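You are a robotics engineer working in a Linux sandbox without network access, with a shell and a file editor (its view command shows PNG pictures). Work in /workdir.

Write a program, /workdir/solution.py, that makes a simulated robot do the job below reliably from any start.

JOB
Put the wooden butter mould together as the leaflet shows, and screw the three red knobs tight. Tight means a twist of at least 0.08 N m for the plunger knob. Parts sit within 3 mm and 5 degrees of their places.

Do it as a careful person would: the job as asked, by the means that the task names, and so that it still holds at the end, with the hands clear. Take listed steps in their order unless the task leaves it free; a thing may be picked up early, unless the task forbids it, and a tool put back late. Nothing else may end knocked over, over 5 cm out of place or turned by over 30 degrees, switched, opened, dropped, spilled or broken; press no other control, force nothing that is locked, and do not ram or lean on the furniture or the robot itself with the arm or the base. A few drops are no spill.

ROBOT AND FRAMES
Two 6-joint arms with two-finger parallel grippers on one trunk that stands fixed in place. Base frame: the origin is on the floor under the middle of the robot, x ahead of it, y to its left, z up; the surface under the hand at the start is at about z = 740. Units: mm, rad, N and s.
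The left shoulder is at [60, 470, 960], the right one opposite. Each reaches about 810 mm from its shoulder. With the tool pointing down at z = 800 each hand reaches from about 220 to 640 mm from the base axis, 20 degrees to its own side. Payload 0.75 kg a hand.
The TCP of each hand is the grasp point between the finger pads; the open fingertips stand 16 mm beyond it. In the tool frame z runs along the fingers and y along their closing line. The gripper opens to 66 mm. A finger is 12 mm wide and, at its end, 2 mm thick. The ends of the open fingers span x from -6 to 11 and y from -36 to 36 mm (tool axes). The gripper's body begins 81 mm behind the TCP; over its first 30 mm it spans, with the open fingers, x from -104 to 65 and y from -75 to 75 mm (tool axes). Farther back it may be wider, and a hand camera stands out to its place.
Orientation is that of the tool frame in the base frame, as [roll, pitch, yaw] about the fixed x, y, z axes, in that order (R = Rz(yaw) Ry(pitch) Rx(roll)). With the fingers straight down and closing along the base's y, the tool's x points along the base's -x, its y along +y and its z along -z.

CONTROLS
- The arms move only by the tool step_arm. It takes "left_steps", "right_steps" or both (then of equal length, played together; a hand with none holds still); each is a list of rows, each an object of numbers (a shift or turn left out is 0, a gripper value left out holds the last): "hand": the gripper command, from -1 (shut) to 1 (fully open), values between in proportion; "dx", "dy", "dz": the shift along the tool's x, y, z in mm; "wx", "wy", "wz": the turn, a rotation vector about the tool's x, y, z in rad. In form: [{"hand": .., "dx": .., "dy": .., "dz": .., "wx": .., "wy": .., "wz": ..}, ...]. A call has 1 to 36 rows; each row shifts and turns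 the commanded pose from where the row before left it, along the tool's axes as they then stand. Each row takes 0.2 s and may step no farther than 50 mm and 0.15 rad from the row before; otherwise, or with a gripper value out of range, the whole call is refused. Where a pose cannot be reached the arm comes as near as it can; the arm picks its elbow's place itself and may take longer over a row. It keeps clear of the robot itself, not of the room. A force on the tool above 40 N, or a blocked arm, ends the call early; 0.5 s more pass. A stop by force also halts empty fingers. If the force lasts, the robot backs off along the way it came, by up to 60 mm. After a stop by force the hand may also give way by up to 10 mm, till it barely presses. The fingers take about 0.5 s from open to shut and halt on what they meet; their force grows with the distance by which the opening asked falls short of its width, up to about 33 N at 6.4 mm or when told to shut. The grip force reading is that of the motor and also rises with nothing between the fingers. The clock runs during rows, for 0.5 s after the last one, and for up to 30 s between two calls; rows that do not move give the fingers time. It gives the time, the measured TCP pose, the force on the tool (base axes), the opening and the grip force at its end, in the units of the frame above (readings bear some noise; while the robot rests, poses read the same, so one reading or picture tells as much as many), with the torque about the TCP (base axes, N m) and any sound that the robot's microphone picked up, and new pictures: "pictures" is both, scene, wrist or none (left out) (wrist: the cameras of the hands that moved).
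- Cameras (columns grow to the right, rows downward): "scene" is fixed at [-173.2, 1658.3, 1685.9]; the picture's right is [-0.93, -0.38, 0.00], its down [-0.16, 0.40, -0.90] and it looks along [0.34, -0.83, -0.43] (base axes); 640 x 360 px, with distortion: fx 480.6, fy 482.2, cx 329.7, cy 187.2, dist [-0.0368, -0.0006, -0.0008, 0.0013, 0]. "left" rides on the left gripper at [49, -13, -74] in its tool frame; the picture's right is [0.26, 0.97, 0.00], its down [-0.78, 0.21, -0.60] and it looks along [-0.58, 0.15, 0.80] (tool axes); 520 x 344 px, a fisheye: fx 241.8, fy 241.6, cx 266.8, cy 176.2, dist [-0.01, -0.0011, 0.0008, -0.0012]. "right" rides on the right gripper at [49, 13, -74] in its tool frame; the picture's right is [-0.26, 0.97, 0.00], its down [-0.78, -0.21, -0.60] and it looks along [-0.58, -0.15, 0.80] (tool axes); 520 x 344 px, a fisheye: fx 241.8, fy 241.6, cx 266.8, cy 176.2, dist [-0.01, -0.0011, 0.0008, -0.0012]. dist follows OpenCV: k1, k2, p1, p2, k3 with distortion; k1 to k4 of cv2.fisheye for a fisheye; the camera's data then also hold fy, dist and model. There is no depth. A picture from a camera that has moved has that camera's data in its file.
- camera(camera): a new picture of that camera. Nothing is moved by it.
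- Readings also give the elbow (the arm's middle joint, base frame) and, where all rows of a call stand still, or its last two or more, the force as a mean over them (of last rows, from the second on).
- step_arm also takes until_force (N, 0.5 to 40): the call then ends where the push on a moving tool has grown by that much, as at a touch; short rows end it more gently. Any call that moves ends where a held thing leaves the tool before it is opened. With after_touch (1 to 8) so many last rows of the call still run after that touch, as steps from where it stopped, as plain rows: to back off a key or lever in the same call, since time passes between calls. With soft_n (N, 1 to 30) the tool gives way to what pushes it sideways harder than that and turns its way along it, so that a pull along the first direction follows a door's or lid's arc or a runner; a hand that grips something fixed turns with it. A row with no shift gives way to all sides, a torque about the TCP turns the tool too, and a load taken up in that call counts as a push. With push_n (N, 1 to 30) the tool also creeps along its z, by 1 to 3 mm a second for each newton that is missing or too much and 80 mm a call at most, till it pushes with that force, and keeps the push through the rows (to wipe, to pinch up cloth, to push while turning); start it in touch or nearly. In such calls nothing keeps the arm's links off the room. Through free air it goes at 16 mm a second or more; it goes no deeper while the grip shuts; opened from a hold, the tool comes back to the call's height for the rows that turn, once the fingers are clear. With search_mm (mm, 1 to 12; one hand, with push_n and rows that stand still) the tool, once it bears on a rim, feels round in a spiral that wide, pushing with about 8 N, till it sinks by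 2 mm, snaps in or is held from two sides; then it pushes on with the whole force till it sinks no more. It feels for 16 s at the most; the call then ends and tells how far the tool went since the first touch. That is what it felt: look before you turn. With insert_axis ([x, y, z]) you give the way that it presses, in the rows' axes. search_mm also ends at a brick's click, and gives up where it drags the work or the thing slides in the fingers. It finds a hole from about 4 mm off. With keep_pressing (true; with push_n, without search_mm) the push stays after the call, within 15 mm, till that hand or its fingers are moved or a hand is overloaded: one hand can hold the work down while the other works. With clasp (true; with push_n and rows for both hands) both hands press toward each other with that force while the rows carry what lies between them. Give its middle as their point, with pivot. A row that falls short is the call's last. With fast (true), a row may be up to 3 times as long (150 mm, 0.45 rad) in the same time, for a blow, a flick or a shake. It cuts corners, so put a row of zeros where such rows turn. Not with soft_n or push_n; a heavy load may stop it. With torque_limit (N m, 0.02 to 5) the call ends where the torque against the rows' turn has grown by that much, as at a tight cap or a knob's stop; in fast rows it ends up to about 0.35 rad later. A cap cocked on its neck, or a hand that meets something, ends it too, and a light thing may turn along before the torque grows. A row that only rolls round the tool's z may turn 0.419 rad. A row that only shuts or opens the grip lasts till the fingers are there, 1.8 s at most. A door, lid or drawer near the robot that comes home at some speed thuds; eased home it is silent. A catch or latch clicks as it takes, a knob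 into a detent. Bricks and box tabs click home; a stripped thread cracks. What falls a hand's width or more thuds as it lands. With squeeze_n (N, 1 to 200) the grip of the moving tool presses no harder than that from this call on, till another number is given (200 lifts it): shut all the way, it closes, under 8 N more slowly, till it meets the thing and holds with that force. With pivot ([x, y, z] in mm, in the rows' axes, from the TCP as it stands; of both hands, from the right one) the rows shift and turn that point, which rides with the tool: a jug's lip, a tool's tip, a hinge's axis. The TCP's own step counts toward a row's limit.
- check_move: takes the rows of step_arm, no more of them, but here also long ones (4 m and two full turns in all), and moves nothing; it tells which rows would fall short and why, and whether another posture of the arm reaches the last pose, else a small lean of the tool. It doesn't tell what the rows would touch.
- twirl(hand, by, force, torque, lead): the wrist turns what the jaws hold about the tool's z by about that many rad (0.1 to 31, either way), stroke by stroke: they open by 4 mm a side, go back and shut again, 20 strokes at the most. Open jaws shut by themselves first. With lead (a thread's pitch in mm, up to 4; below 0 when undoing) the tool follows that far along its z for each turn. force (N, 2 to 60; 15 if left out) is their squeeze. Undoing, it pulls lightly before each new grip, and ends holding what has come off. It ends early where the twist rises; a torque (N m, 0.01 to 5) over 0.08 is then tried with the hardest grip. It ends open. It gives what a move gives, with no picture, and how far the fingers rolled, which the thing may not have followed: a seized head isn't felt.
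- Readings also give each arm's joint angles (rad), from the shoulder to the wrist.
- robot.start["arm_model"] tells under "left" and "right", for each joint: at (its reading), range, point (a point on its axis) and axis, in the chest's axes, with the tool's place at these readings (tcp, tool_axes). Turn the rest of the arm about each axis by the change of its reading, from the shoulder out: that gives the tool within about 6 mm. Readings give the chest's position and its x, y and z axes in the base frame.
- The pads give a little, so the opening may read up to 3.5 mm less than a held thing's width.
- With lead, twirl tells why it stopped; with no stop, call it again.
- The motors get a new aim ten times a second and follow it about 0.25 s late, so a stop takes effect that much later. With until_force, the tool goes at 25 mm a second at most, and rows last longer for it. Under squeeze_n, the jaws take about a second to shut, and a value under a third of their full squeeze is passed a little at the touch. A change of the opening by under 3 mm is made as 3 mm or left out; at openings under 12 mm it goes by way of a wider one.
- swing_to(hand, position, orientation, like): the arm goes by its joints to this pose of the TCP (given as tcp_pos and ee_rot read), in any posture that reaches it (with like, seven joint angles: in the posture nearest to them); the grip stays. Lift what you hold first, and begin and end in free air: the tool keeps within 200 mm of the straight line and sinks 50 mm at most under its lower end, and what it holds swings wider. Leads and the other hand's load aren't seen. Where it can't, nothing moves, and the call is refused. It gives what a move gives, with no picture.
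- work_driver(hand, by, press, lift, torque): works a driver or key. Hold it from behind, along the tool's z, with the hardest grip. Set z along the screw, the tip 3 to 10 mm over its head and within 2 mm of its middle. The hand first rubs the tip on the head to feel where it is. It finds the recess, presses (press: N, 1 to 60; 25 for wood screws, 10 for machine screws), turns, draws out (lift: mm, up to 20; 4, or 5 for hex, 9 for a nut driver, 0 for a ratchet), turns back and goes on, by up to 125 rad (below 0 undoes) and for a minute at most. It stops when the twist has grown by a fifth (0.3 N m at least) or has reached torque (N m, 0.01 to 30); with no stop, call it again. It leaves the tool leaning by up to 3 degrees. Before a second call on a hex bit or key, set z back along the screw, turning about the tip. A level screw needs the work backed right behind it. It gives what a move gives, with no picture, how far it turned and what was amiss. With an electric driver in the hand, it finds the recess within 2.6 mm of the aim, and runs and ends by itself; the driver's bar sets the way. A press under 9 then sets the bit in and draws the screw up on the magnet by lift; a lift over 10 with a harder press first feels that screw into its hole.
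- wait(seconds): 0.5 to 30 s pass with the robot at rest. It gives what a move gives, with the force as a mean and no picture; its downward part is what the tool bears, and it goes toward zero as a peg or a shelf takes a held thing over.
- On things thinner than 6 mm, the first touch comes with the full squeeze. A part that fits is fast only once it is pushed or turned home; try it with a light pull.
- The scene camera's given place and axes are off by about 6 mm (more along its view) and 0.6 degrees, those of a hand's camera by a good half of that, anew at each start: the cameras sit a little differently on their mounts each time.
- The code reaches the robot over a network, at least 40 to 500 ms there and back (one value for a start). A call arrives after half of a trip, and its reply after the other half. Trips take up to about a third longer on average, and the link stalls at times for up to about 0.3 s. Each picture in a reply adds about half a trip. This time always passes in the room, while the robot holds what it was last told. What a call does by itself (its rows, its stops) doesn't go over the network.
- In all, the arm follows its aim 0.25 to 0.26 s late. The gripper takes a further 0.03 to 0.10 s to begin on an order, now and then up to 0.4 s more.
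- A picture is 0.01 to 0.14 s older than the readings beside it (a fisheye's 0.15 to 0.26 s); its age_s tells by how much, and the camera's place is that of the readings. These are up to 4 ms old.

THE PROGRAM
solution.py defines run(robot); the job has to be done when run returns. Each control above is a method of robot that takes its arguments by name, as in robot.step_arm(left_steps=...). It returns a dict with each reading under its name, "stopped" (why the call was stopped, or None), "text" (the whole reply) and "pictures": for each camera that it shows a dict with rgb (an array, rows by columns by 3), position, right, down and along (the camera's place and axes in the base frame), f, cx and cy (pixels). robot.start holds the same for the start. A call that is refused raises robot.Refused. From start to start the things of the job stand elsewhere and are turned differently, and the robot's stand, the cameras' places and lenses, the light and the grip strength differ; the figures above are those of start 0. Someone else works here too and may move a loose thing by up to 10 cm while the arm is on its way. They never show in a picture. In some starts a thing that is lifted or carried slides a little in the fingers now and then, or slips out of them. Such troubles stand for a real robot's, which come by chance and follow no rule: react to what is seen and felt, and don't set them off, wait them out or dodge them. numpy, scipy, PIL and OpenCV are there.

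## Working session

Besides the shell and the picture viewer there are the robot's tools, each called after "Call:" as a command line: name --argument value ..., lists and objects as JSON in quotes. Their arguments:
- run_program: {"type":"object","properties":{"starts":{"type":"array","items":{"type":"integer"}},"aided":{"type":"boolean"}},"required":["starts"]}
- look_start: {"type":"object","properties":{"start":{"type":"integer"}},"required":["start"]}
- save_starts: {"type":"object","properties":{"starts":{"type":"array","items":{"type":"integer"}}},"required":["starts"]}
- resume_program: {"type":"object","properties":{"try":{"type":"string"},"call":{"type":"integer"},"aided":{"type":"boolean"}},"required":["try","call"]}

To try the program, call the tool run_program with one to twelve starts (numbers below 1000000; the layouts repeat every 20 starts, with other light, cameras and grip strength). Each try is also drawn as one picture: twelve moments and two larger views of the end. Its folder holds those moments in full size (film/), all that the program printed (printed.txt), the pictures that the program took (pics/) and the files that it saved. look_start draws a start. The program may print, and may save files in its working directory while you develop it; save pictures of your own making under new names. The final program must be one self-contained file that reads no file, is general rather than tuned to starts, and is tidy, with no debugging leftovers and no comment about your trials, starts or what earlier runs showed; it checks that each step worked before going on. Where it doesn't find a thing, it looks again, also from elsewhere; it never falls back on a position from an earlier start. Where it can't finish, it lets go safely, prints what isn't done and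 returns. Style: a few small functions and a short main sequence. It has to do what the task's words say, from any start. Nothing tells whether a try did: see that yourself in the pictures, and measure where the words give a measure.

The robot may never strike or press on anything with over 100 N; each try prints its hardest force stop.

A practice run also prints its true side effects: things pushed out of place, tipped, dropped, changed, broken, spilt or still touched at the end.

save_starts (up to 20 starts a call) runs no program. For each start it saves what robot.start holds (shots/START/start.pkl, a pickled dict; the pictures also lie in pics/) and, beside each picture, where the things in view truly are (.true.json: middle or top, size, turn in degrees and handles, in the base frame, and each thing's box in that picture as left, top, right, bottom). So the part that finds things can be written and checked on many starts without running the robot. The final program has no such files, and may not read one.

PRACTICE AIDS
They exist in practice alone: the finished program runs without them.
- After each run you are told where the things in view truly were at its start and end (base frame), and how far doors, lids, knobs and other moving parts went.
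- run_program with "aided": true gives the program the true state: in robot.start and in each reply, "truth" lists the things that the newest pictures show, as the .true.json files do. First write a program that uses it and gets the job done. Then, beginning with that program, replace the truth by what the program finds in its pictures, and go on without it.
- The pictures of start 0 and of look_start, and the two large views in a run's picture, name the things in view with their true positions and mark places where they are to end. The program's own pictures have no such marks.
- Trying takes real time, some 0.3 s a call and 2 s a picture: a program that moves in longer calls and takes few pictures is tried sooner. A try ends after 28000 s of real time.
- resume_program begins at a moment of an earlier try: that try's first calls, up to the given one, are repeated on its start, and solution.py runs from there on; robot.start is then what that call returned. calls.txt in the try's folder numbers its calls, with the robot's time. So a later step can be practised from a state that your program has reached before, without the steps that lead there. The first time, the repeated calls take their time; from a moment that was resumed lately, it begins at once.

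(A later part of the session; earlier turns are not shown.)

```bash
cd /workdir; wc -l src/*.py; ls runs | tail -15; grep -n "weakest" src/*.py
```

```text
   91 src/p1_geometry.py
  191 src/p2_shapes.py
  215 src/p3_arm.py
  192 src/p4_vision.py
  386 src/p5_scene.py
  162 src/p6_plan.py
  247 src/p7_act.py
  299 src/p8_job.py
 1783 total
029_start1904
029_start1910
029_start1915
030_start21
030_start24
030_start25
030_start26
030_start28
030_start34
030_start35
030_start36
030_start38
030_start39
030_start903
030_start911
src/p4_vision.py:189:    weakest = np.linalg.eigvals((information + 2 * stiffness) @ inv(possible + 2 * stiffness)).real.min()
src/p4_vision.py:190:    return step, information, worth.sum(), matched.sum() / worth.sum(), weakest
src/p5_scene.py:147:        step, information, amount, matched, weakest = fine_fit(view, outer, prior, start, edges, before)
src/p5_scene.py:152:        if not credible(matched, weakest, coloured, step @ inv(before) @ step):
src/p5_scene.py:162:def credible(matched, weakest, coloured, strain):
src/p5_scene.py:163:    return matched > 0.5 and weakest > 0.0 and coloured > 0.35 and strain < 40
```

```bash
cd /workdir; cat src/p5_scene.py
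```

```text
# ---------------------------------------------------------------------------------------------
# What is known of the table

ASTRAY = np.array([4, 4, 4, 0.07, 0.07, 0.07])


class Thing:
    """A thing whose local pose is given from the hand that holds it, or else in the base frame."""

    def __init__(self, name, local, support=None, shape=None):
        self.name, self.local, self.support, self.hand = name, local, support, None
        self.shape = shape or SHAPES[name]
        self.boxes = np.array(self.shape.boxes, float).reshape(-1, 2, 3)
        self.extent = self.boxes[:, 1].max(0, initial=0)
        self.place, self.play = local, flat(1, 1 / 80)
        self.pinch, self.lost = None, True

    @property
    def pose(self):
        return self.hand.tool @ self.local if self.hand else self.local

    @property
    def middle(self):
        return apply(self.pose, self.extent * Z / 2)[0]

    @property
    def upright(self):
        return self.pose[2, 2] > 0.98

    def points(self, place):
        return apply(place, self.shape.edges[:, 0])

    def correct(self, step):
        self.local = moved(self.local, step)


class Scene:
    """A Kalman filter over the arms' errors and the things' poses."""

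    FIT_NOISE = np.diag([0.12] * 3 + [0.0015] * 3) ** 2

    def __init__(self, robot):
        self.arms = [Arm(robot, "left", 1), Arm(robot, "right", -1)]
        self.things, self.fixtures = [], [Thing("trunk", at(z=TABLE))]
        self.rows, self.covariance, self.table_colour = {}, np.zeros((0, 0)), {}
        self.working, self.impasses = self.arms[1], 0
        for arm in self.arms:
            self.enter(arm, arm.SPREAD)

    def enter(self, item, spread):
        self.rows[item] = len(self.covariance) + np.arange(len(spread))
        self.covariance = np.pad(self.covariance, (0, len(spread)))
        self.forget(self.rows[item], spread)

    def forget(self, rows, spread):
        self.covariance[rows] = self.covariance[:, rows] = 0
        self.covariance[rows, rows] = np.square(spread)

    def add(self, name, local, support=None):
        self.things.append(Thing(name, local, support))
        self.enter(self.things[-1], np.zeros(6))
        return self.things[-1]

    @property
    def base(self):
        return self.named("base")[0]

    def named(self, *names):
        return [thing for thing in self.things if thing.name in names]

    def group(self, thing):
        """A thing and all that it bears."""
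        return [thing] + [other for other in self.things if other.support is thing]

    def known(self, *but):
        return [thing for thing in self.things if thing not in but and not thing.lost]

    def obstacles(self, *but):
        return [thing for thing in self.things + self.fixtures if thing not in but and not thing.hand]

    def loosen(self, things, spread, centre=None):
        """Allow for the things having moved as one, turning about centre or about the first of them."""
        root = np.zeros((len(self.covariance), 6))
        for thing in things:
            root[self.rows[thing]] = lever(things[0].local[:3, 3] if centre is None else centre, thing.local) * spread
        self.covariance += root @ root.T

    def pin(self, thing, play):
        """Take a thing to be in its place on its support, but for some play."""
        thing.local = thing.support.local @ thing.place
        rows, source = self.rows[thing], self.rows[thing.support]
        link = lever(thing.support.local[:3, 3], thing.local)
        self.covariance[rows] = link @ self.covariance[source]
        self.covariance[:, rows] = self.covariance[:, source] @ link.T
        self.loosen([thing], play * thing.play)

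    def remember(self):
        return deepcopy((self.covariance, [arm.errors for arm in self.arms], [thing.local for thing in self.things]))

    def recall(self, memory):
        self.covariance, errors, places = deepcopy(memory)
        for arm, error in zip(self.arms, errors):
            arm.errors = error
        for thing, place in zip(self.things, places):
            thing.local = place

    def best_of(self, attempt, cases):
        """Make an attempt for each case, and keep only what the best-scoring one learnt. Tells whether any scored."""
        best, before = 0, self.remember()
        outcome = before
        for case in cases:
            if (score := attempt(*case)) > best:
                best, outcome = score, self.remember()
            self.recall(before)
        self.recall(outcome)
        return best > 0

    def open_view(self, view):
        """The arm's play is new in each posture."""
        view.arm.errors[18:] = 0
        self.forget(self.rows[view.arm][18:], view.arm.SPREAD[18:])

    def sensitivity(self, view, thing):
        """The frame of the thing's local pose from the camera, and how the state shifts the thing as seen."""
        def outer(errors):
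            return inv(moved(arm.mount, errors[12:18]) if thing.hand else arm.camera_for(view.joints, errors))

        arm, slope = view.arm, np.zeros((6, len(self.covariance)))
        nudged = np.array([outer(arm.errors + nudge) for nudge in 1e-6 * np.eye(len(arm.errors))])
        slope[:, self.rows[arm]] = gap(thing.local, inv(outer(arm.errors)) @ nudged @ thing.local).T / 1e-6
        slope[:, self.rows[thing]] = np.eye(6)
        return outer(arm.errors), slope

    def measure(self, view, thing):
        """Fit a thing in a view and learn from it. Gives how much bears it out: 0 if absent, None if out of sight."""
        if len(visible_edges(view, thing, self.things)) < 25:
            return None
        prior, (outer, slope) = thing.local, self.sensitivity(view, thing)
        before = slope @ self.covariance @ slope.T + self.FIT_NOISE
        group = self.group(thing)
        start = rough_fit(view, outer, {part: visible_edges(view, part, self.things) for part in group}, before)
        put_group(group, start)
        edges = some(visible_edges(view, thing, self.things), 400)
        put_group(group, prior)
        if len(edges) < 25:
            return None
        step, information, amount, matched, weakest = fine_fit(view, outer, prior, start, edges, before)
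        put_group(group, moved(prior, step))
        samples = colour_samples(view, thing, self.things)
        put_group(group, prior)
        coloured = (samples.sum() + 3) / (len(samples) + 5)
        if not credible(matched, weakest, coloured, step @ inv(before) @ step):
            return 0
        gain = self.covariance @ slope.T @ inv(before)
        self.covariance -= gain @ (before - inv(inv(before) + information)) @ gain.T
        self.covariance = (self.covariance + self.covariance.T) / 2
        for item, rows in self.rows.items():
            item.correct(gain[rows] @ step)
        return amount * (matched - 0.4) * coloured


def credible(matched, weakest, coloured, strain):
    return matched > 0.5 and weakest > 0.0 and coloured > 0.35 and strain < 40


def find_camera(scene, arm, picture):
    """Learn how the camera sits on the hand from the outline of the fingers."""
    view = View(arm, {**picture, "rgb": np.maximum(picture["rgb"], 52)}, mask_fingers=False)
    view.colours["black"] = view.image[..., 0] < 75
    fingers = Thing("fingers", pose(), shape=fingers_shape(arm.opening))
    fingers.hand = arm
    scene.enter(fingers, np.zeros(6))
    return scene.measure(view, fingers)


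def evidence(view, colour, known):
    """Per pixel: whether it shows the colour on no known thing, and whether it tells anything."""
    alike, unlike = np.zeros((2, *view.free.shape), np.uint8)
    for thing in known:
        for corners in thing.boxes if thing.shape.colour == colour or thing.extent[2] > 25 else ():
            points = grid(*np.linspace(*corners, 3).T)
            view.paint(alike if thing.shape.colour == colour else unlike, apply(thing.pose, points))
    alike, unlike = [cv2.dilate(mask, np.ones((5, 5))) > 0 for mask in (alike, unlike)]
    shown = view.colours[colour] & view.free & ~alike
    return np.dstack([shown, shown | view.free & ~alike & ~unlike])


def agreement(views, colour, known):
    """A function that tells how well the views agree that sets of points have this colour."""
    maps = [evidence(view, colour, known) for view in views]

    def share(points):
        counts = sum(shown[view.index(view.pixels(points))].mean(-2) for view, shown in zip(views, maps))
        return counts[..., 0] / (counts[..., 1] + 0.7)

    return share


def table_points(*heights):
    return grid(range(190, 860, 7), range(-570, 680, 7), np.add(heights, TABLE))


def likely_spots(share, count, *heights):
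    spots = table_points(*heights)
    odds = share(spots[:, None]) ** 6 + 1e-12
    return RANDOM.choice(spots, count, p=odds / odds.sum())


def search(views, group, known, rest):
    """The pose on the table at which a group of things, lying as rest says, explains its colours best."""
    parts = {}
    for thing in group:
        if thing.shape.colour != "any":
            points = flesh(some(thing.shape.edges, 20 + 40 // len(group)))
            parts.setdefault(thing.shape.colour, []).extend(apply(inv(group[0].pose) @ thing.pose, points))
    tests = [(agreement(views, colour, known), np.array(points)) for colour, points in parts.items()]
    share, body = tests[0][0], apply(rest, tests[0][1])
    height = np.percentile(body[:, 2], 30)
    x, y, _ = likely_spots(share, 1200, height).T
    anchor = RANDOM.choice(body[np.argsort(abs(body[:, 2] - height))[:25]], 1200) * RANDOM.random((1200, 1))
    poses = at(x, y, TABLE, RANDOM.uniform(0, 2 * np.pi, 1200)) @ at(-anchor[:, 0], -anchor[:, 1]) @ rest
    return evolve(lambda poses: sum(share(apply(poses, points)) for share, points in tests),
                  poses, np.diag(flat(1, 1 / norm(body[:, :2], axis=1).max())), (18, 12, 7, 4, 2))


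def search_anyhow(views, thing, known):
    """The likeliest poses, leaning or lying on anything, at which a thing just fills what shows of its colour."""
    share, edges = agreement(views, thing.shape.colour, known), some(thing.shape.edges, 100)
    inside, outside, half = flesh(edges, 2), flesh(edges, -3), thing.extent * (1, 1, 0.5)
    root = np.diag(np.r_[1, 1, 1, 1 / np.sqrt(half @ half - half ** 2)])

    def score(poses):
        points = apply(poses, inside)
        return share(points) - 0.6 * share(apply(poses, outside)) - 0.02 * np.maximum(0, TABLE - points[..., 2].min(-1))

    def move(poses, steps):
        return poses @ at(z=half[2]) @ moved(pose(), steps) @ at(z=-half[2])

    found = []
    for spots in likely_spots(share, (5, 2000), 6, 26, 45, 70, 105):
        poses = pose(spots, Rotation.from_quat(RANDOM.normal(size=(len(spots), 4))).as_matrix()) @ at(z=-half[2])
        best = evolve(score, poses, root, np.geomspace(14, 3, 10), move)
        found += [evolve(score, move(best, np.r_[0, 0, 0, np.pi * flip])[None], root, np.geomspace(5, 0.7, 7), move)
                  for flip in (0 * X, X, Y)]
    return sorted(found, key=score, reverse=True)


def floats(thing, place, others):
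    return min(thing.points(place)[:, 2].min() - TABLE, clearance(thing.points(place), others)) > 10


def doubles(scene, thing):
    """Whether a thing has been fitted onto another of its kind."""
    return any(norm(other.middle - thing.middle) < 9 for other in scene.named(thing.name)
               if other is not thing and not other.lost)


def put_group(group, place):
    change = place @ inv(group[0].local)
    for thing in group:
        thing.local = change @ thing.local


def confirm(scene, views, group, guesses):
    """Fit a group at the best of some guesses (pose, spread). Nothing is learnt if the views bear out none of them."""
    def attempt(place, spread):
        put_group(group, place)
        scene.loosen(group, spread)
        near, fits = [view for view in views if norm(place[:3, 3] - view.camera[:3, 3]) < 480], []
        for view in sorted(near, key=lambda view: -len(visible_edges(view, group[0], scene.obstacles(*group)))):
            scene.open_view(view)
            fits += [fit for thing in group if (fit := scene.measure(view, thing)) is not None]
        if len(fits) < 3 * fits.count(0) + 2 or doubles(scene, group[0]):
            return 0
        return sum(fits) * (1 + 0.12 * place[2, 2]) * 0.97 ** np.count_nonzero(spread)

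    found = scene.best_of(attempt, guesses)
    for thing in group:
        thing.lost &= not found
    return found


def orient(scene, views, knob):
    """A knob looks much alike from all sides, so try all ways in which it may rest."""
    turns = [turn(Z, yaw) @ turn(rest) for rest in (0 * X, *knob.shape.rests) for yaw in np.arange(8) * np.pi / 4]
    places = pose(knob.middle, turns) @ at(z=-knob.extent[2] / 2)
    confirm(scene, views, [knob], [(knob.pose, ASTRAY)] + [(place, np.array([4, 4, 2, 0, 0, 0.3])) for place in places])
    reverses(views, knob)


def find_leaflet(scene, views):
    """The leaflet stands where its white sheet shows, with bare table just outside its foot."""
    share = agreement(views, "white", [])
    sheet = grid([0], np.linspace(-204, 204, 9), (6, 12, 18, 60, 120, 200)) @ turn(Y, -0.35)
    outside = np.vstack([grid([-8], np.linspace(-200, 200, 9), [0]), grid((0, 15), (-222, 222), [0])])
    x, y, _ = likely_spots(share, 1500, 3).T
    poses = at(x, y, TABLE, np.arctan2(y, x) + RANDOM.uniform(-0.6, 0.6, len(x)))
    place = evolve(lambda poses: share(apply(poses, sheet)) - 0.5 * share(apply(poses, outside)),
                   poses, np.diag(flat(1, 0.005)), np.geomspace(30, 2, 8))
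    scene.fixtures.append(Thing("leaflet", place @ at(100)))


def stock(scene):
    """Enter the things of the job, as groups that stand together, the larger of a colour first."""
    scene.add("base", pose())
    for name, plates in RACKS.items():
        rack = scene.add(name, pose())
        for y, kind in plates.items():
            scene.loosen([scene.add(kind, at(0, y, 8), rack)], flat(1, 0.01))
    for name in ["yoke"] + ["plunger"] * 3 + ["knob"] * 3:
        scene.add(name, pose())
    return [scene.group(thing) for thing in scene.things if not thing.support]


def tipped(thing, rotation):
    """The pose of a thing that is turned from upright and touches a level surface."""
    place = pose(rotation=turn(rotation))
    return at(z=-thing.points(place)[:, 2].min()) @ place


def standing_guesses(scene, views, group):
    """Poses, with their spreads, at which a group may stand on the table."""
    place = search(views, group, scene.known(*group), pose())
    return [(place @ at(yaw=yaw), flat(12, 12 / group[0].extent[0])) for yaw in (0, np.pi)[:len(group)]]


def guesses(scene, views, group):
    """The same, and for a single part also the poses into which it may have fallen."""
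    thing, known, found = group[0], scene.known(*group), standing_guesses(scene, views, group)
    if thing.shape.rests:
        found += [(search(views, group, known, tipped(thing, rest)), found[0][1]) for rest in thing.shape.rests]
        seats = [seat_poses(scene, seat)[0] for seat in LEAFLET if seat.kind == thing.name]
        for places in seats, [thing.pose, *search_anyhow(views, thing, known)]:
            found += [(place, ASTRAY) for place in places if not floats(thing, place, known)][:8]
    return found


def hole_votes(view, face):
    """How plainly a view shows a dark hole (above 0) or none (below 0) in the underside of a knob with this pose."""
    sight = apply(inv(face), view.camera[:3, 3])[0]
    rim, middle = [view.index(view.pixels(apply(face, circle(radius)))) for radius in (7.5, 2)]
    darkness = np.median(view.logs[rim][:, 0]) - view.logs[middle][:, 0].min()
    clear = view.free[middle].all() and view.colours["red"][rim].mean() > 0.5
    return clear * np.clip(darkness / 0.25 - 1, -1, 2) * max(0, -unit(sight)[2] - 0.15) / (sight @ sight)


def reverses(views, knob):
    """Turn a knob's pose end for end if the views show its hole at the other end. Tells whether they do."""
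    other = knob.pose @ pose(knob.extent * Z, turn(X, np.pi))
    if wrong := sum(hole_votes(view, other) - hole_votes(view, knob.pose) for view in views) > 0:
        knob.local = other
    return wrong


def identify(scene, views, thing):
    """Find a thing in the views, with all that it stands with. A plate may also have left its rack."""
    group = scene.group(thing.support or thing)
    found = confirm(scene, views, group, guesses(scene, views, group))
    if not thing.support or thing.support.name not in RACKS:
        return found
    if found and confirm(scene, views, [thing], [(thing.pose, ASTRAY / 4)]):
        return True
    if found := confirm(scene, views, [thing], guesses(scene, views, [thing])):
        thing.support = None
    return found


def map_table(scene, views):
    """Find all things in the first views. Fitting them also calibrates the arms."""
    for arm in scene.arms:
        scene.table_colour[arm] = np.median(np.vstack([view.table_samples() for view in views if view.arm is arm]), 0)
    for view in views:
        view.sort_colours(scene.table_colour[view.arm])
    doubtful = []
    for group in stock(scene):
        found = standing_guesses(scene, views, group)
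        put_group(group, found[0][0])
        if not confirm(scene, views, group, found):
            doubtful += group
        for thing in group:
            thing.lost = False
    for thing in doubtful:
        thing.lost = True
    find_leaflet(scene, views)
```

```bash
cd /workdir; cat src/p7_act.py src/p8_job.py
```

```text
# ---------------------------------------------------------------------------------------------
# Moving and looking

# The left hand's stops on its tour of the table, as arguments of tool_at; the right hand mirrors them.
TOUR = [(290, 60, 980, 0, 0, 0), (450, 60, 930, -0.2, -0.15, -0.15), (300, 170, 940, 1.0, 0, 0),
        (330, 330, 950, -1.6, -0.2, 0), (550, 250, 930, -2.1, 0, 0), (560, 400, 940, -0.1, 0, -0.2),
        (520, 560, 980, -1.2, 0.2, 0), (290, 440, 970, -0.1, 0, 0.15)]
PARK = (380, 520, 1020, 0, 0, 0)


def own_side(arm, stance):
    return tool_at(*np.multiply(stance, (1, arm.side, 1, arm.side, arm.side, 1)))


def outline(scene, arm):
    """Points of a hand and its load, in the tool frame."""
    load = [apply(thing.local, some(thing.shape.edges, 150)[:, 0]) for thing in scene.things if thing.hand is arm]
    return np.vstack([hand_points(arm.opening), *load])


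def has_room(scene, arm, tools):
    return arm.leeway(tools).min() > -0.25 and clearance(apply(tools, outline(scene, arm)), scene.obstacles()) > 18


def crossing(scene, arm, goal):
    """The corners of the lowest way from above the hand to above the goal that clears all on the table."""
    def lifted(tool):
        return at(z=max(0, level - apply(tool, outline(scene, arm))[:, 2].min())) @ tool

    upright = [arm.drawn_in(tool_at(*arm.stance(tool)[:4])) for tool in (arm.tool, goal)]
    for level, between in product(TABLE + np.arange(100, 280, 15), ([], upright)):
        corners = [lifted(tool) for tool in (arm.tool, *between, at(z=15) @ goal)]
        if has_room(scene, arm, arm.path([corners[0], *corners], 12)):
            return corners
    raise Mishap(f"the {arm.name} hand has no free way")


def travel(scene, arm, goal):
    """Up, across and down to the goal, once the other hand is out of the way."""
    for other in scene.arms:
        if other is not arm and other is scene.working:
            travel(scene, other, own_side(other, PARK))
    scene.working = arm
    corners = crossing(scene, arm, goal)
    if (height := corners[0][2, 3] - arm.tool[2, 3]) > 1:
        arm.rise(height)
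    for way in arm.path(corners), arm.path([corners[-1], goal], 20):
        arm.renew_aim()
        arm.follow(way)


def tour(scene):
    views = []
    for arm in scene.arms:
        for stance in TOUR:
            travel(scene, arm, own_side(arm, stance))
            views.append(View(arm, arm.picture()))
    return views


def look(scene, arm):
    """Take a picture, and note which things have plainly left their places."""
    view = View(arm, arm.picture()).sort_colours(scene.table_colour[arm])
    scene.open_view(view)
    for thing in scene.things:
        if not thing.hand and norm(thing.pose[:3, 3] - view.camera[:3, 3]) < 420:
            samples = colour_samples(view, thing, scene.things)
            thing.lost |= len(samples) > max(40, len(thing.shape.edges) / 8) and samples.mean() < 0.2
    return view


def viewpoint(scene, place, bearing):
    """An arm and a tool pose that show the place between the open fingers, from this bearing off the arm's line."""
    arms = sorted(scene.arms, key=lambda arm: span(arm, place))
    for distance, lean, arm in product((230, 300, 380), (0, 0.3, 0.6), arms):
        tool = (at(*place[:2, 3], TABLE + 25, arm.line_to(place)) @ tool_at(0, 0, 0, bearing, lean_y=-lean)
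                @ at(*-apply(arm.mount, distance * unit(np.array([0, -0.2, 1])))[0]))
        if (tool[2, 3] > TABLE + 120 and arm.leeway(tool) > 1
                and clearance(apply(tool, hand_points(66)), scene.obstacles()) > 20):
            return arm, tool
    return None


def look_around(scene, place):
    views, bearings = [], RANDOM.uniform(-0.15, 0.15, 3) + (-1.8, 0, 1.8)
    for arm, tool in filter(None, [viewpoint(scene, place, bearing) for bearing in bearings]):
        arm.open_to(66)
        travel(scene, arm, tool)
        views.append(look(scene, arm))
    return views


def locate(scene, thing):
    """Find a thing again, around its last place or else on the whole table."""
    place, views = thing.pose, []
    for attempt in range(4):
        views += look_around(scene, place)
        if identify(scene, views, thing):
            if thing.name == "knob":
                orient(scene, look_around(scene, thing.pose), thing)
            return
        if attempt % 2 == 0:
            views = [view.sort_colours(scene.table_colour[view.arm]) for view in tour(scene)]
        place = standing_guesses(scene, views, scene.group(thing))[0][0]
    raise Unfinished(f"the {thing.name} cannot be found")


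def find_lost(scene):
    for thing in scene.things:
        if thing.lost:
            locate(scene, thing)


def check_standing(scene, view, thing, spreads=(2, 7)):
    """Measure a thing anew, with all that stands with it. Tells whether it, or much of what it bears, was seen."""
    group = scene.group(thing.support or thing)
    for spread in spreads:
        scene.loosen(group, flat(spread, spread / max(60, group[0].extent[0])))
        for part in group[1:]:
            scene.pin(part, max(1, spread / 3))
        seen = [part for part in group if scene.measure(view, part)]
        if thing in seen or sum(part.support is thing for part in seen) > max(2, len(group) / 2):
            return True
    return False


def check_held(scene, view, thing):
    """Measure how a thing sits in the fingers, where it may have slid down or turned. Tells whether it was seen."""
    def attempt(drop, spread, odds):
        thing.local = at(z=drop) @ thing.local
        scene.loosen([thing], np.array(spread), 8 * Z)
        return odds * (scene.measure(view, thing) or 0)

    firm, loose = [0.3, 0.1, 1.2, 0.003, 0.4 / thing.extent[0], 0.005], [3, 0.6, 4, 0.02, 0.12, 0.04]
    return scene.best_of(attempt, [(0, firm, 1.2)] + [(drop, loose, 1) for drop in (2, 10, 19)])


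# ---------------------------------------------------------------------------------------------
# Handling

def ease(arm, tip, goal, way, size, entry, press=6.5, slack=1.2):
    """Ease a frame on the tool along a way to its goal, or until it bears on something. Gives how far short it is.

    Near the entry, so far short of the goal, it only goes on while a thing of this size is within slack of the line.
    """
    for count in range(80):
        step = gap(arm.tool @ tip, goal)
        short = step[:3] @ way
        if short < 0.7 or arm.bearing > press and count:
            break
        step[:3] -= short * way
        step[abs(step) < np.r_[0.2, 0.2, 0.2, np.array([1.8, 1.8, 0.8]) / (size + 45)]] = 0
        astray = norm(step * (1, 1, 1, 0, 0, size)) - slack - 0.01 * count
        if -2 < short - entry < 4:
            stride = 0.2 if astray > 0 else 2
        else:
            stride = 2 if astray > 1.2 else np.clip(abs(short - entry) / 2, 2, 7)
        step[:3] += min(stride, short) * way
        arm.creep(tip, step, way)
    return short


def take(scene, move):
    """Look at the thing from just above, then pinch it."""
    arm, thing, grip, pinch, _ = move
    arm.open_to(pinch.opening)
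    travel(scene, arm, thing.pose @ grip @ at(z=-HOVER))
    view = look(scene, arm)
    if not check_standing(scene, view, thing):
        thing.lost = True
        raise Mishap(f"the {thing.name} is not where it was")
    if thing.name == "knob" and reverses([view], thing):
        raise Mishap(f"the {thing.name} lies the other way round")
    ease(arm, pose(), thing.pose @ grip, (thing.pose @ grip)[:3, 2], 20, entry=8, press=8)
    meant, found = inv(grip), inv(arm.tool) @ thing.pose
    if not arm.shut_on(pinch.width):
        thing.lost = True
        arm.open_to(pinch.opening)
        arm.rise(HOVER)
        raise Mishap(f"the fingers missed the {thing.name}")
    thing.local = moved(pose(), gap(pose(), found @ grip) * (1, 0, 1, 0, 1, 0)) @ meant
    thing.hand, thing.pinch, thing.support, scene.impasses = arm, pinch, None, 0
    scene.forget(scene.rows[thing], np.zeros(6))
    scene.loosen([thing], np.array([0.6, 0.4, 0.5, 0.01, 0.006, 0.02]), 8 * Z)


def release(scene, thing):
    """Open the fingers a little and lift them clear."""
    arm = thing.hand
    thing.local, thing.hand, thing.lost = thing.pose, None, True
    scene.forget(scene.rows[thing], [1, 1, 1, 0.02, 0.02, 0.02])
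    arm.open_to(thing.pinch.opening)
    arm.rise(max(HOVER, TABLE + 130 - arm.tool[2, 3]))
    arm.open_to(66)


def settle(scene, thing):
    """Take a thing to stand upright on the table."""
    x, y, _ = thing.pose[:3, 3]
    thing.local = at(x, y, TABLE, np.arctan2(thing.pose[1, 0], thing.pose[0, 0]))
    scene.forget(scene.rows[thing], flat(0.7, 0.01))


def lower(thing, goal, entry=0, press=6.5, slack=1.2):
    return ease(thing.hand, thing.local, goal, -Z, thing.extent[0], entry, press, slack)


def set_down(scene, move):
    """Put the held thing on the table. Where it is not sure to stand as meant, it has to be looked for."""
    arm, thing = move.arm, move.thing
    travel(scene, arm, at(z=20) @ move.goal @ inv(thing.local))
    seen = check_held(scene, look(scene, arm), thing)
    lower(thing, at(z=-2) @ move.goal, press=5.5, slack=4)
    release(scene, thing)
    if seen and thing.upright:
        settle(scene, thing)
        thing.lost = tilt(arm.tool) < 0.3 and not check_standing(scene, look(scene, arm), thing)


def carry(scene, move):
    """Take a thing to another place on the table, if there is a move for that. Tells whether there is."""
    if move:
        take(scene, move)
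        set_down(scene, move)
    return bool(move)


def slide(scene, thing, awkwardness):
    """Draw a thing over the table to a less awkward place, or first clear its way. Tells whether anything was done."""
    route = slide_route(scene, thing, awkwardness)
    for other in scene.named(*SMALL):
        gaps = room(thing.extent, route, other)
        if other is not thing and not other.support and min(gaps) < min(10, gaps[0] - 2):
            trail = [Thing(thing.name, place) for place in route]
            return carry(scene, plan_aside(scene, other, scene.arms[other.name == "knob":], trail))
    costs = -0.2 * np.arange(len(route) - 1)
    if move := len(route) > 1 and plan(scene, thing, holds_on(scene, thing, False), route[1:], costs):
        take(scene, move)
        route = route[:abs(route - move.goal).sum((1, 2)).argmin() + 1]
        for last, place in [*zip(route, route[1:]), route[-2:]]:
            way = unit(gap(last @ move.grip, place @ move.grip)[:3])
            move.arm.creep(pose(), gap(move.arm.tool, place @ inv(thing.local)), way)
        release(scene, thing)
        settle(scene, thing)
    return bool(move)


# ---------------------------------------------------------------------------------------------
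# The job

# Where each part goes on the base, how high above that it hovers and first meets others, which parts guide it,
# by what share it hovers nearer the base's middle, and how far the hand may lean.
Seat = namedtuple("Seat", "kind place hover entry guides_x guides_y inset lean", defaults=((), (), 0, 0.45))
CROSSPIECES = ("divider", "end")
LEAFLET = ([Seat("side", at(0, y, 16), 24, 7) for y in (-31, 31)]
           + [Seat("divider", at(x, 0, 23, np.pi / 2), 62, 27, ["side"], ["side"]) for x in (-31, 31)]
           + [Seat("end", at(x, 0, 23, np.pi / 2), 62, 27, ["side"], ["side"]) for x in (-93, 93)]
           + [Seat("plunger", at(x, 0, 23), 70, 49, CROSSPIECES, ["side"], 0.14) for x in (-62, 62, 0)]
           + [Seat("yoke", at(0, 0, 86), 40, 18, ["end"], ["end"])]
           + [Seat("knob", at(x, 0, 102), 26, 14, ["yoke"], ["yoke"], lean=0.05) for x in (-62, 62, 0)])
STROKE, TIGHT = 2.85, 0.17


def seat_poses(scene, seat):
    """The poses that a part may take between its neighbours as they really stand."""
    base, shift = scene.base, np.zeros(3)
    for axis, kinds in enumerate((seat.guides_x, seat.guides_y)):
        guides = sorted([thing for thing in scene.named(*kinds) if thing.support is base],
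                        key=lambda thing: norm(thing.place[:2, 3] - seat.place[:2, 3]))[:2]
        for guide in guides:
            beside = inv(base.pose) @ guide.pose @ inv(guide.place) @ seat.place
            shift[axis] += (beside - seat.place)[axis, 3] / len(guides)
    return base.pose @ at(*shift) @ seat.place @ symmetries(SHAPES[seat.kind])


def nearest(poses, target):
    return poses[norm(gap(target, poses)[:, 3:], axis=1).argmin()]


def sits(scene, thing, seat, proud=0):
    """Whether no corner of a thing is farther from where it belongs than can be told from a picture."""
    miss = gap(nearest(seat_poses(scene, seat), thing.pose), thing.pose)
    height = abs(miss[2]) + norm(miss[3:5] @ thing.pose[:2, 1::-1] * thing.extent[:2])
    return norm(miss[:2]) < 5 and height < 4.8 + proud and norm(miss[3:5]) < max(0.12, 4.5 / thing.extent[0])


def check_mould(scene, view):
    if not check_standing(scene, view, scene.base, (0.8, 2.5, 7)):
        scene.base.lost = True
        raise Mishap("the mould is not where it was")


def check_both(scene, thing):
    """Measure a held part and the mould in one picture."""
    view = look(scene, thing.hand)
    if not check_held(scene, view, thing):
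        raise Mishap(f"the {thing.name} is not seen in the fingers")
    check_mould(scene, view)


def check_placed(scene, arm, thing):
    """Measure the mould and a part that has been left on it. Tells whether the part was seen."""
    thing.lost, view = True, look(scene, arm)
    check_mould(scene, view)
    thing.lost = not scene.measure(view, thing)
    return not thing.lost


def bring_over(scene, move, seat):
    """Hold the part just above where it enters, and give its goal. A long one first goes to see the base's end."""
    def goal():
        return nearest(seat_poses(scene, seat), move.goal)

    def hover():
        return at(*seat.inset * (scene.base.pose - goal())[:2, 3], seat.hover) @ goal() @ inv(thing.local)

    arm, thing = move.arm, move.thing
    aside = arm.drawn_in(at(*110 * hover()[:2, 0], max(0, 100 - seat.place[2, 3] - seat.hover)) @ hover())
    if thing.extent[0] > 100 and has_room(scene, arm, aside):
        travel(scene, arm, aside)
        check_both(scene, thing)
    travel(scene, arm, hover())
    check_both(scene, thing)
    tool = goal() @ inv(thing.local)
    if tilt(tool) > seat.lean + 0.07 or arm.leeway(tool) < -0.2:
        raise Mishap(f"the {thing.name} sits askew in the fingers")
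    return goal()


def goes_home(part, goal, seat, attempt):
    return lower(part, goal, seat.entry, min(7 + attempt, 11), 0.5) < min(0.4 * seat.entry, 4.5) + 0.3 * attempt


def takes_thread(knob, goal, seat, attempt):
    """Whether a knob, pressed lightly onto its stud, resists a turn back. If so, it gets its first turn."""
    arm = knob.hand
    if lower(knob, goal, seat.entry, 5.5, 0.5) > 11.5:
        return False
    arm.relax(0.5)
    if caught := arm.roll(arm.joints[5] - 1.2, torque_limit=0.07):
        arm.relax()
        arm.roll(STROKE, torque_limit=0.15)
        knob.local = inv(arm.tool) @ at(z=7) @ goal
    return caught


def insert(scene, move, seat):
    """Lower a part into its seat. Where it catches, lift it and try again a little to one side."""
    thing, enters = move.thing, takes_thread if seat.kind == "knob" else goes_home
    for attempt in range(10 if seat.kind == "knob" else 5):
        aside = 0.6 * np.sqrt(max(0, attempt - 1)) * turn(Z, 2.4 * attempt) @ X
        if enters(thing, at(*aside) @ bring_over(scene, move, seat), seat, attempt):
            return release(scene, thing)
        scene.loosen([thing], np.array([0.4, 0.1, 1, 0.005, 1.2 / thing.extent[0], 0.005]), 8 * Z)
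    scene.base.lost = True
    raise Mishap(f"the {thing.name} does not go in")


def pinch_knob(arm, knob, squeeze):
    if not arm.shut_on(knob.pinch.width, squeeze):
        arm.open_to(66)
        arm.rise(HOVER)
        raise Mishap("the fingers missed the knob")


def run_down(arm, knob, tool):
    """Turn a knob lightly, stroke by stroke, while the hand keeps its place. Tells whether it came to its stop."""
    ease(arm, pose(), tool, -Z, 20, entry=7, slack=0.7)
    arm.relax()
    for _ in range(8):
        if norm(gap(arm.tool, tool)[:3] * (1, 1, 0.5)) > 3:
            break
        arm.roll(-STROKE)
        pinch_knob(arm, knob, 18)
        stopped = arm.roll(STROKE, torque_limit=0.1)
        arm.open_to(knob.pinch.opening)
        if stopped:
            return True
    return False


def tighten(arm, knob, tool):
    """Turn a knob on in small steps. Tells whether its twist, beyond the wrist's friction, rose to a tight one."""
    arm.roll(0)
    ease(arm, pose(), tool, -Z, 20, entry=2, slack=0.7)
    arm.relax()
    arm.roll(arm.joints[5] + 0.05)
    enough = max(0.01, arm.mean_twist(8)) + TIGHT
    pinch_knob(arm, knob, 200)
    for _ in range(100):
        arm.roll(arm.joints[5] + 0.012)
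        if tight := arm.twist > enough and arm.mean_twist(4) > enough:
            break
    arm.open_to(knob.pinch.opening)
    return tight


def screw_down(scene, knob, seat):
    """Run a knob down with the hand on its axis, then tighten it with the pads' middle. Tells whether it is tight."""
    def round_knob():
        return tool_at(*knob.middle[:2], TABLE + seat.place[2, 3] + 21, arm.line_to(knob.pose))

    arm, knob.pinch = min(scene.arms, key=lambda arm: span(arm, knob.pose)), knob.shape.pinches[0]
    arm.open_to(knob.pinch.opening)
    travel(scene, arm, at(z=HOVER) @ round_knob())
    if not check_placed(scene, arm, knob):
        return False
    knob.lost = True
    tight = run_down(arm, knob, round_knob()) and tighten(arm, knob, round_knob() @ at(-3, 0, 3.5))
    arm.rise(HOVER)
    knob.local = seat_poses(scene, seat)[0]
    scene.forget(scene.rows[knob], [1.5, 1.5, 4, 0, 0, 0])
    return check_placed(scene, arm, knob) and tight and sits(scene, knob, seat)


def plan_seat(scene, thing, holds, seat):
    """A move that seats a part with one of its best pinches, or None."""
    goals, firm = seat_poses(scene, seat), [hold for hold in holds if hold.pinch.cost < 0.3]
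    return plan(scene, thing, firm, goals, np.zeros(len(goals)), seat.lean, seat.hover)


def serves(scene, arm, seat):
    """Whether an arm could fill a seat if it held the part."""
    model = Thing(seat.kind, at(z=TABLE))
    holds = [Hold(arm, inv(model.pose) @ tool, pinch, 0) for tool, pinch in grasps(model, True)]
    return bool(plan_seat(scene, model, holds, seat))


def prepare(scene, parts, seat):
    """Do something toward a hand being able to seat one of the parts. Tells whether there was anything to do."""
    arms = [arm for arm in scene.arms if serves(scene, arm, seat)]
    if not arms:
        return clear_round(scene, scene.base)
    return (any(carry(scene, plan_aside(scene, thing, arms)) for thing in parts)
            or any(shift(scene, thing) or clear_round(scene, thing) for thing in parts))


def advance(scene, seat):
    """Do the next thing toward filling a seat. Tells whether it is filled."""
    screwed = seat.kind == "knob"
    parts = sorted([thing for thing in scene.named(seat.kind) if thing.support is not scene.base],
                   key=lambda thing: (not thing.pinch, min(span(arm, thing.pose) for arm in scene.arms)))
    for thing in parts:
        if sits(scene, thing, seat, 9 * screwed):
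            if filled := not screwed or screw_down(scene, thing, seat):
                thing.support = scene.base
                thing.place = nearest(seat.place @ symmetries(thing.shape), inv(scene.base.pose) @ thing.pose)
            return filled
    for thing in parts:
        if move := plan_seat(scene, thing, holds_on(scene, thing), seat):
            take(scene, move)
            insert(scene, move, seat)
            check_placed(scene, move.arm, thing)
            return False
    if not prepare(scene, parts, seat):
        parts[0].lost, scene.impasses = True, scene.impasses + 1
        raise (Mishap if scene.impasses < 4 else Unfinished)(f"no hand can bring the {seat.kind} to its place")
    return False


def part_awkwardness(scene, thing, places):
    """How far a part is out of easy reach, and how much other things crowd the fingers at its middle."""
    space = np.min([room((25, 55), places, other) for other in scene.obstacles(thing)], 0)
    return 2 * np.maximum(0, np.min([span(arm, places) for arm in scene.arms], 0) - 570) + 2 * np.maximum(0, -space)


def shift(scene, thing):
    """Slide or turn over a part that no hand can stand elsewhere. Tells whether one could."""
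    if thing.upright:
        return slide(scene, thing, partial(part_awkwardness, scene, thing))
    return carry(scene, plan_turn_over(scene, thing))


def clear_round(scene, thing):
    """Take away one of the loose parts that crowd a thing. Tells whether a hand could."""
    crowd = [other for other in scene.things if other is not thing and not other.support
             and clearance(thing.points(thing.pose), [other]) < 45]
    return any(carry(scene, plan_aside(scene, other, scene.arms, [other]) or plan_turn_over(scene, other))
               for other in crowd)


def base_awkwardness(scene, places):
    """How far the right hand is from reaching all studs from straight above, and the left from the grooves."""
    left, right = scene.arms
    studs = np.maximum(span(right, places @ at(62)), span(right, places @ at(-62)))
    return 2 * np.maximum(0, studs - 560) + 0.5 * np.maximum(0, span(left, places) - 575)


def draw_base_near(scene):
    """Do the next thing toward having the base within reach. Tells whether it is."""
    awkwardness = partial(base_awkwardness, scene)
    return awkwardness(scene.base.pose) < 20 or not slide(scene, scene.base, awkwardness)


def free_hands(scene):
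    """After a mishap: put down what is still held, and note what has fallen from the fingers."""
    for thing in [thing for thing in scene.things if thing.hand]:
        carried = thing.pinch.lifts and thing.hand.opening > 3
        if move := carried and plan_aside(scene, thing, [thing.hand]):
            set_down(scene, move)
            thing.lost = True
            continue
        if carried:
            lower(thing, at(z=TABLE - thing.pose[2, 3]) @ thing.pose, slack=4)
        release(scene, thing)


def persist(scene, step):
    """Repeat a step until it tells that it is done, setting right whatever goes wrong in between."""
    for _ in range(16):
        try:
            free_hands(scene)
            find_lost(scene)
            if step(scene):
                return
        except Mishap as mishap:
            print(f"Trying again: {mishap}.")
    raise Unfinished("a step failed too often")


def survey(scene):
    map_table(scene, tour(scene))
    return True


def withdraw(scene):
    travel(scene, scene.working, own_side(scene.working, PARK))
    return True


def run(robot):
    scene = Scene(robot)
    for arm in scene.arms:
        find_camera(scene, arm, robot.start["pictures"][arm.name])
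    steps = [("find the parts", survey), ("draw the base near", draw_base_near)]
    steps += [(f"fit the next {seat.kind}", partial(advance, seat=seat)) for seat in LEAFLET]
    try:
        while steps:
            persist(scene, steps[0][1])
            steps.pop(0)
        print("The mould is together and its knobs are tight.")
    except Unfinished as reason:
        print(f"Stopped, as {reason}. Not done: {', '.join(name for name, _ in steps)}.")
    with suppress(Mishap):
        free_hands(scene)
        withdraw(scene)
```

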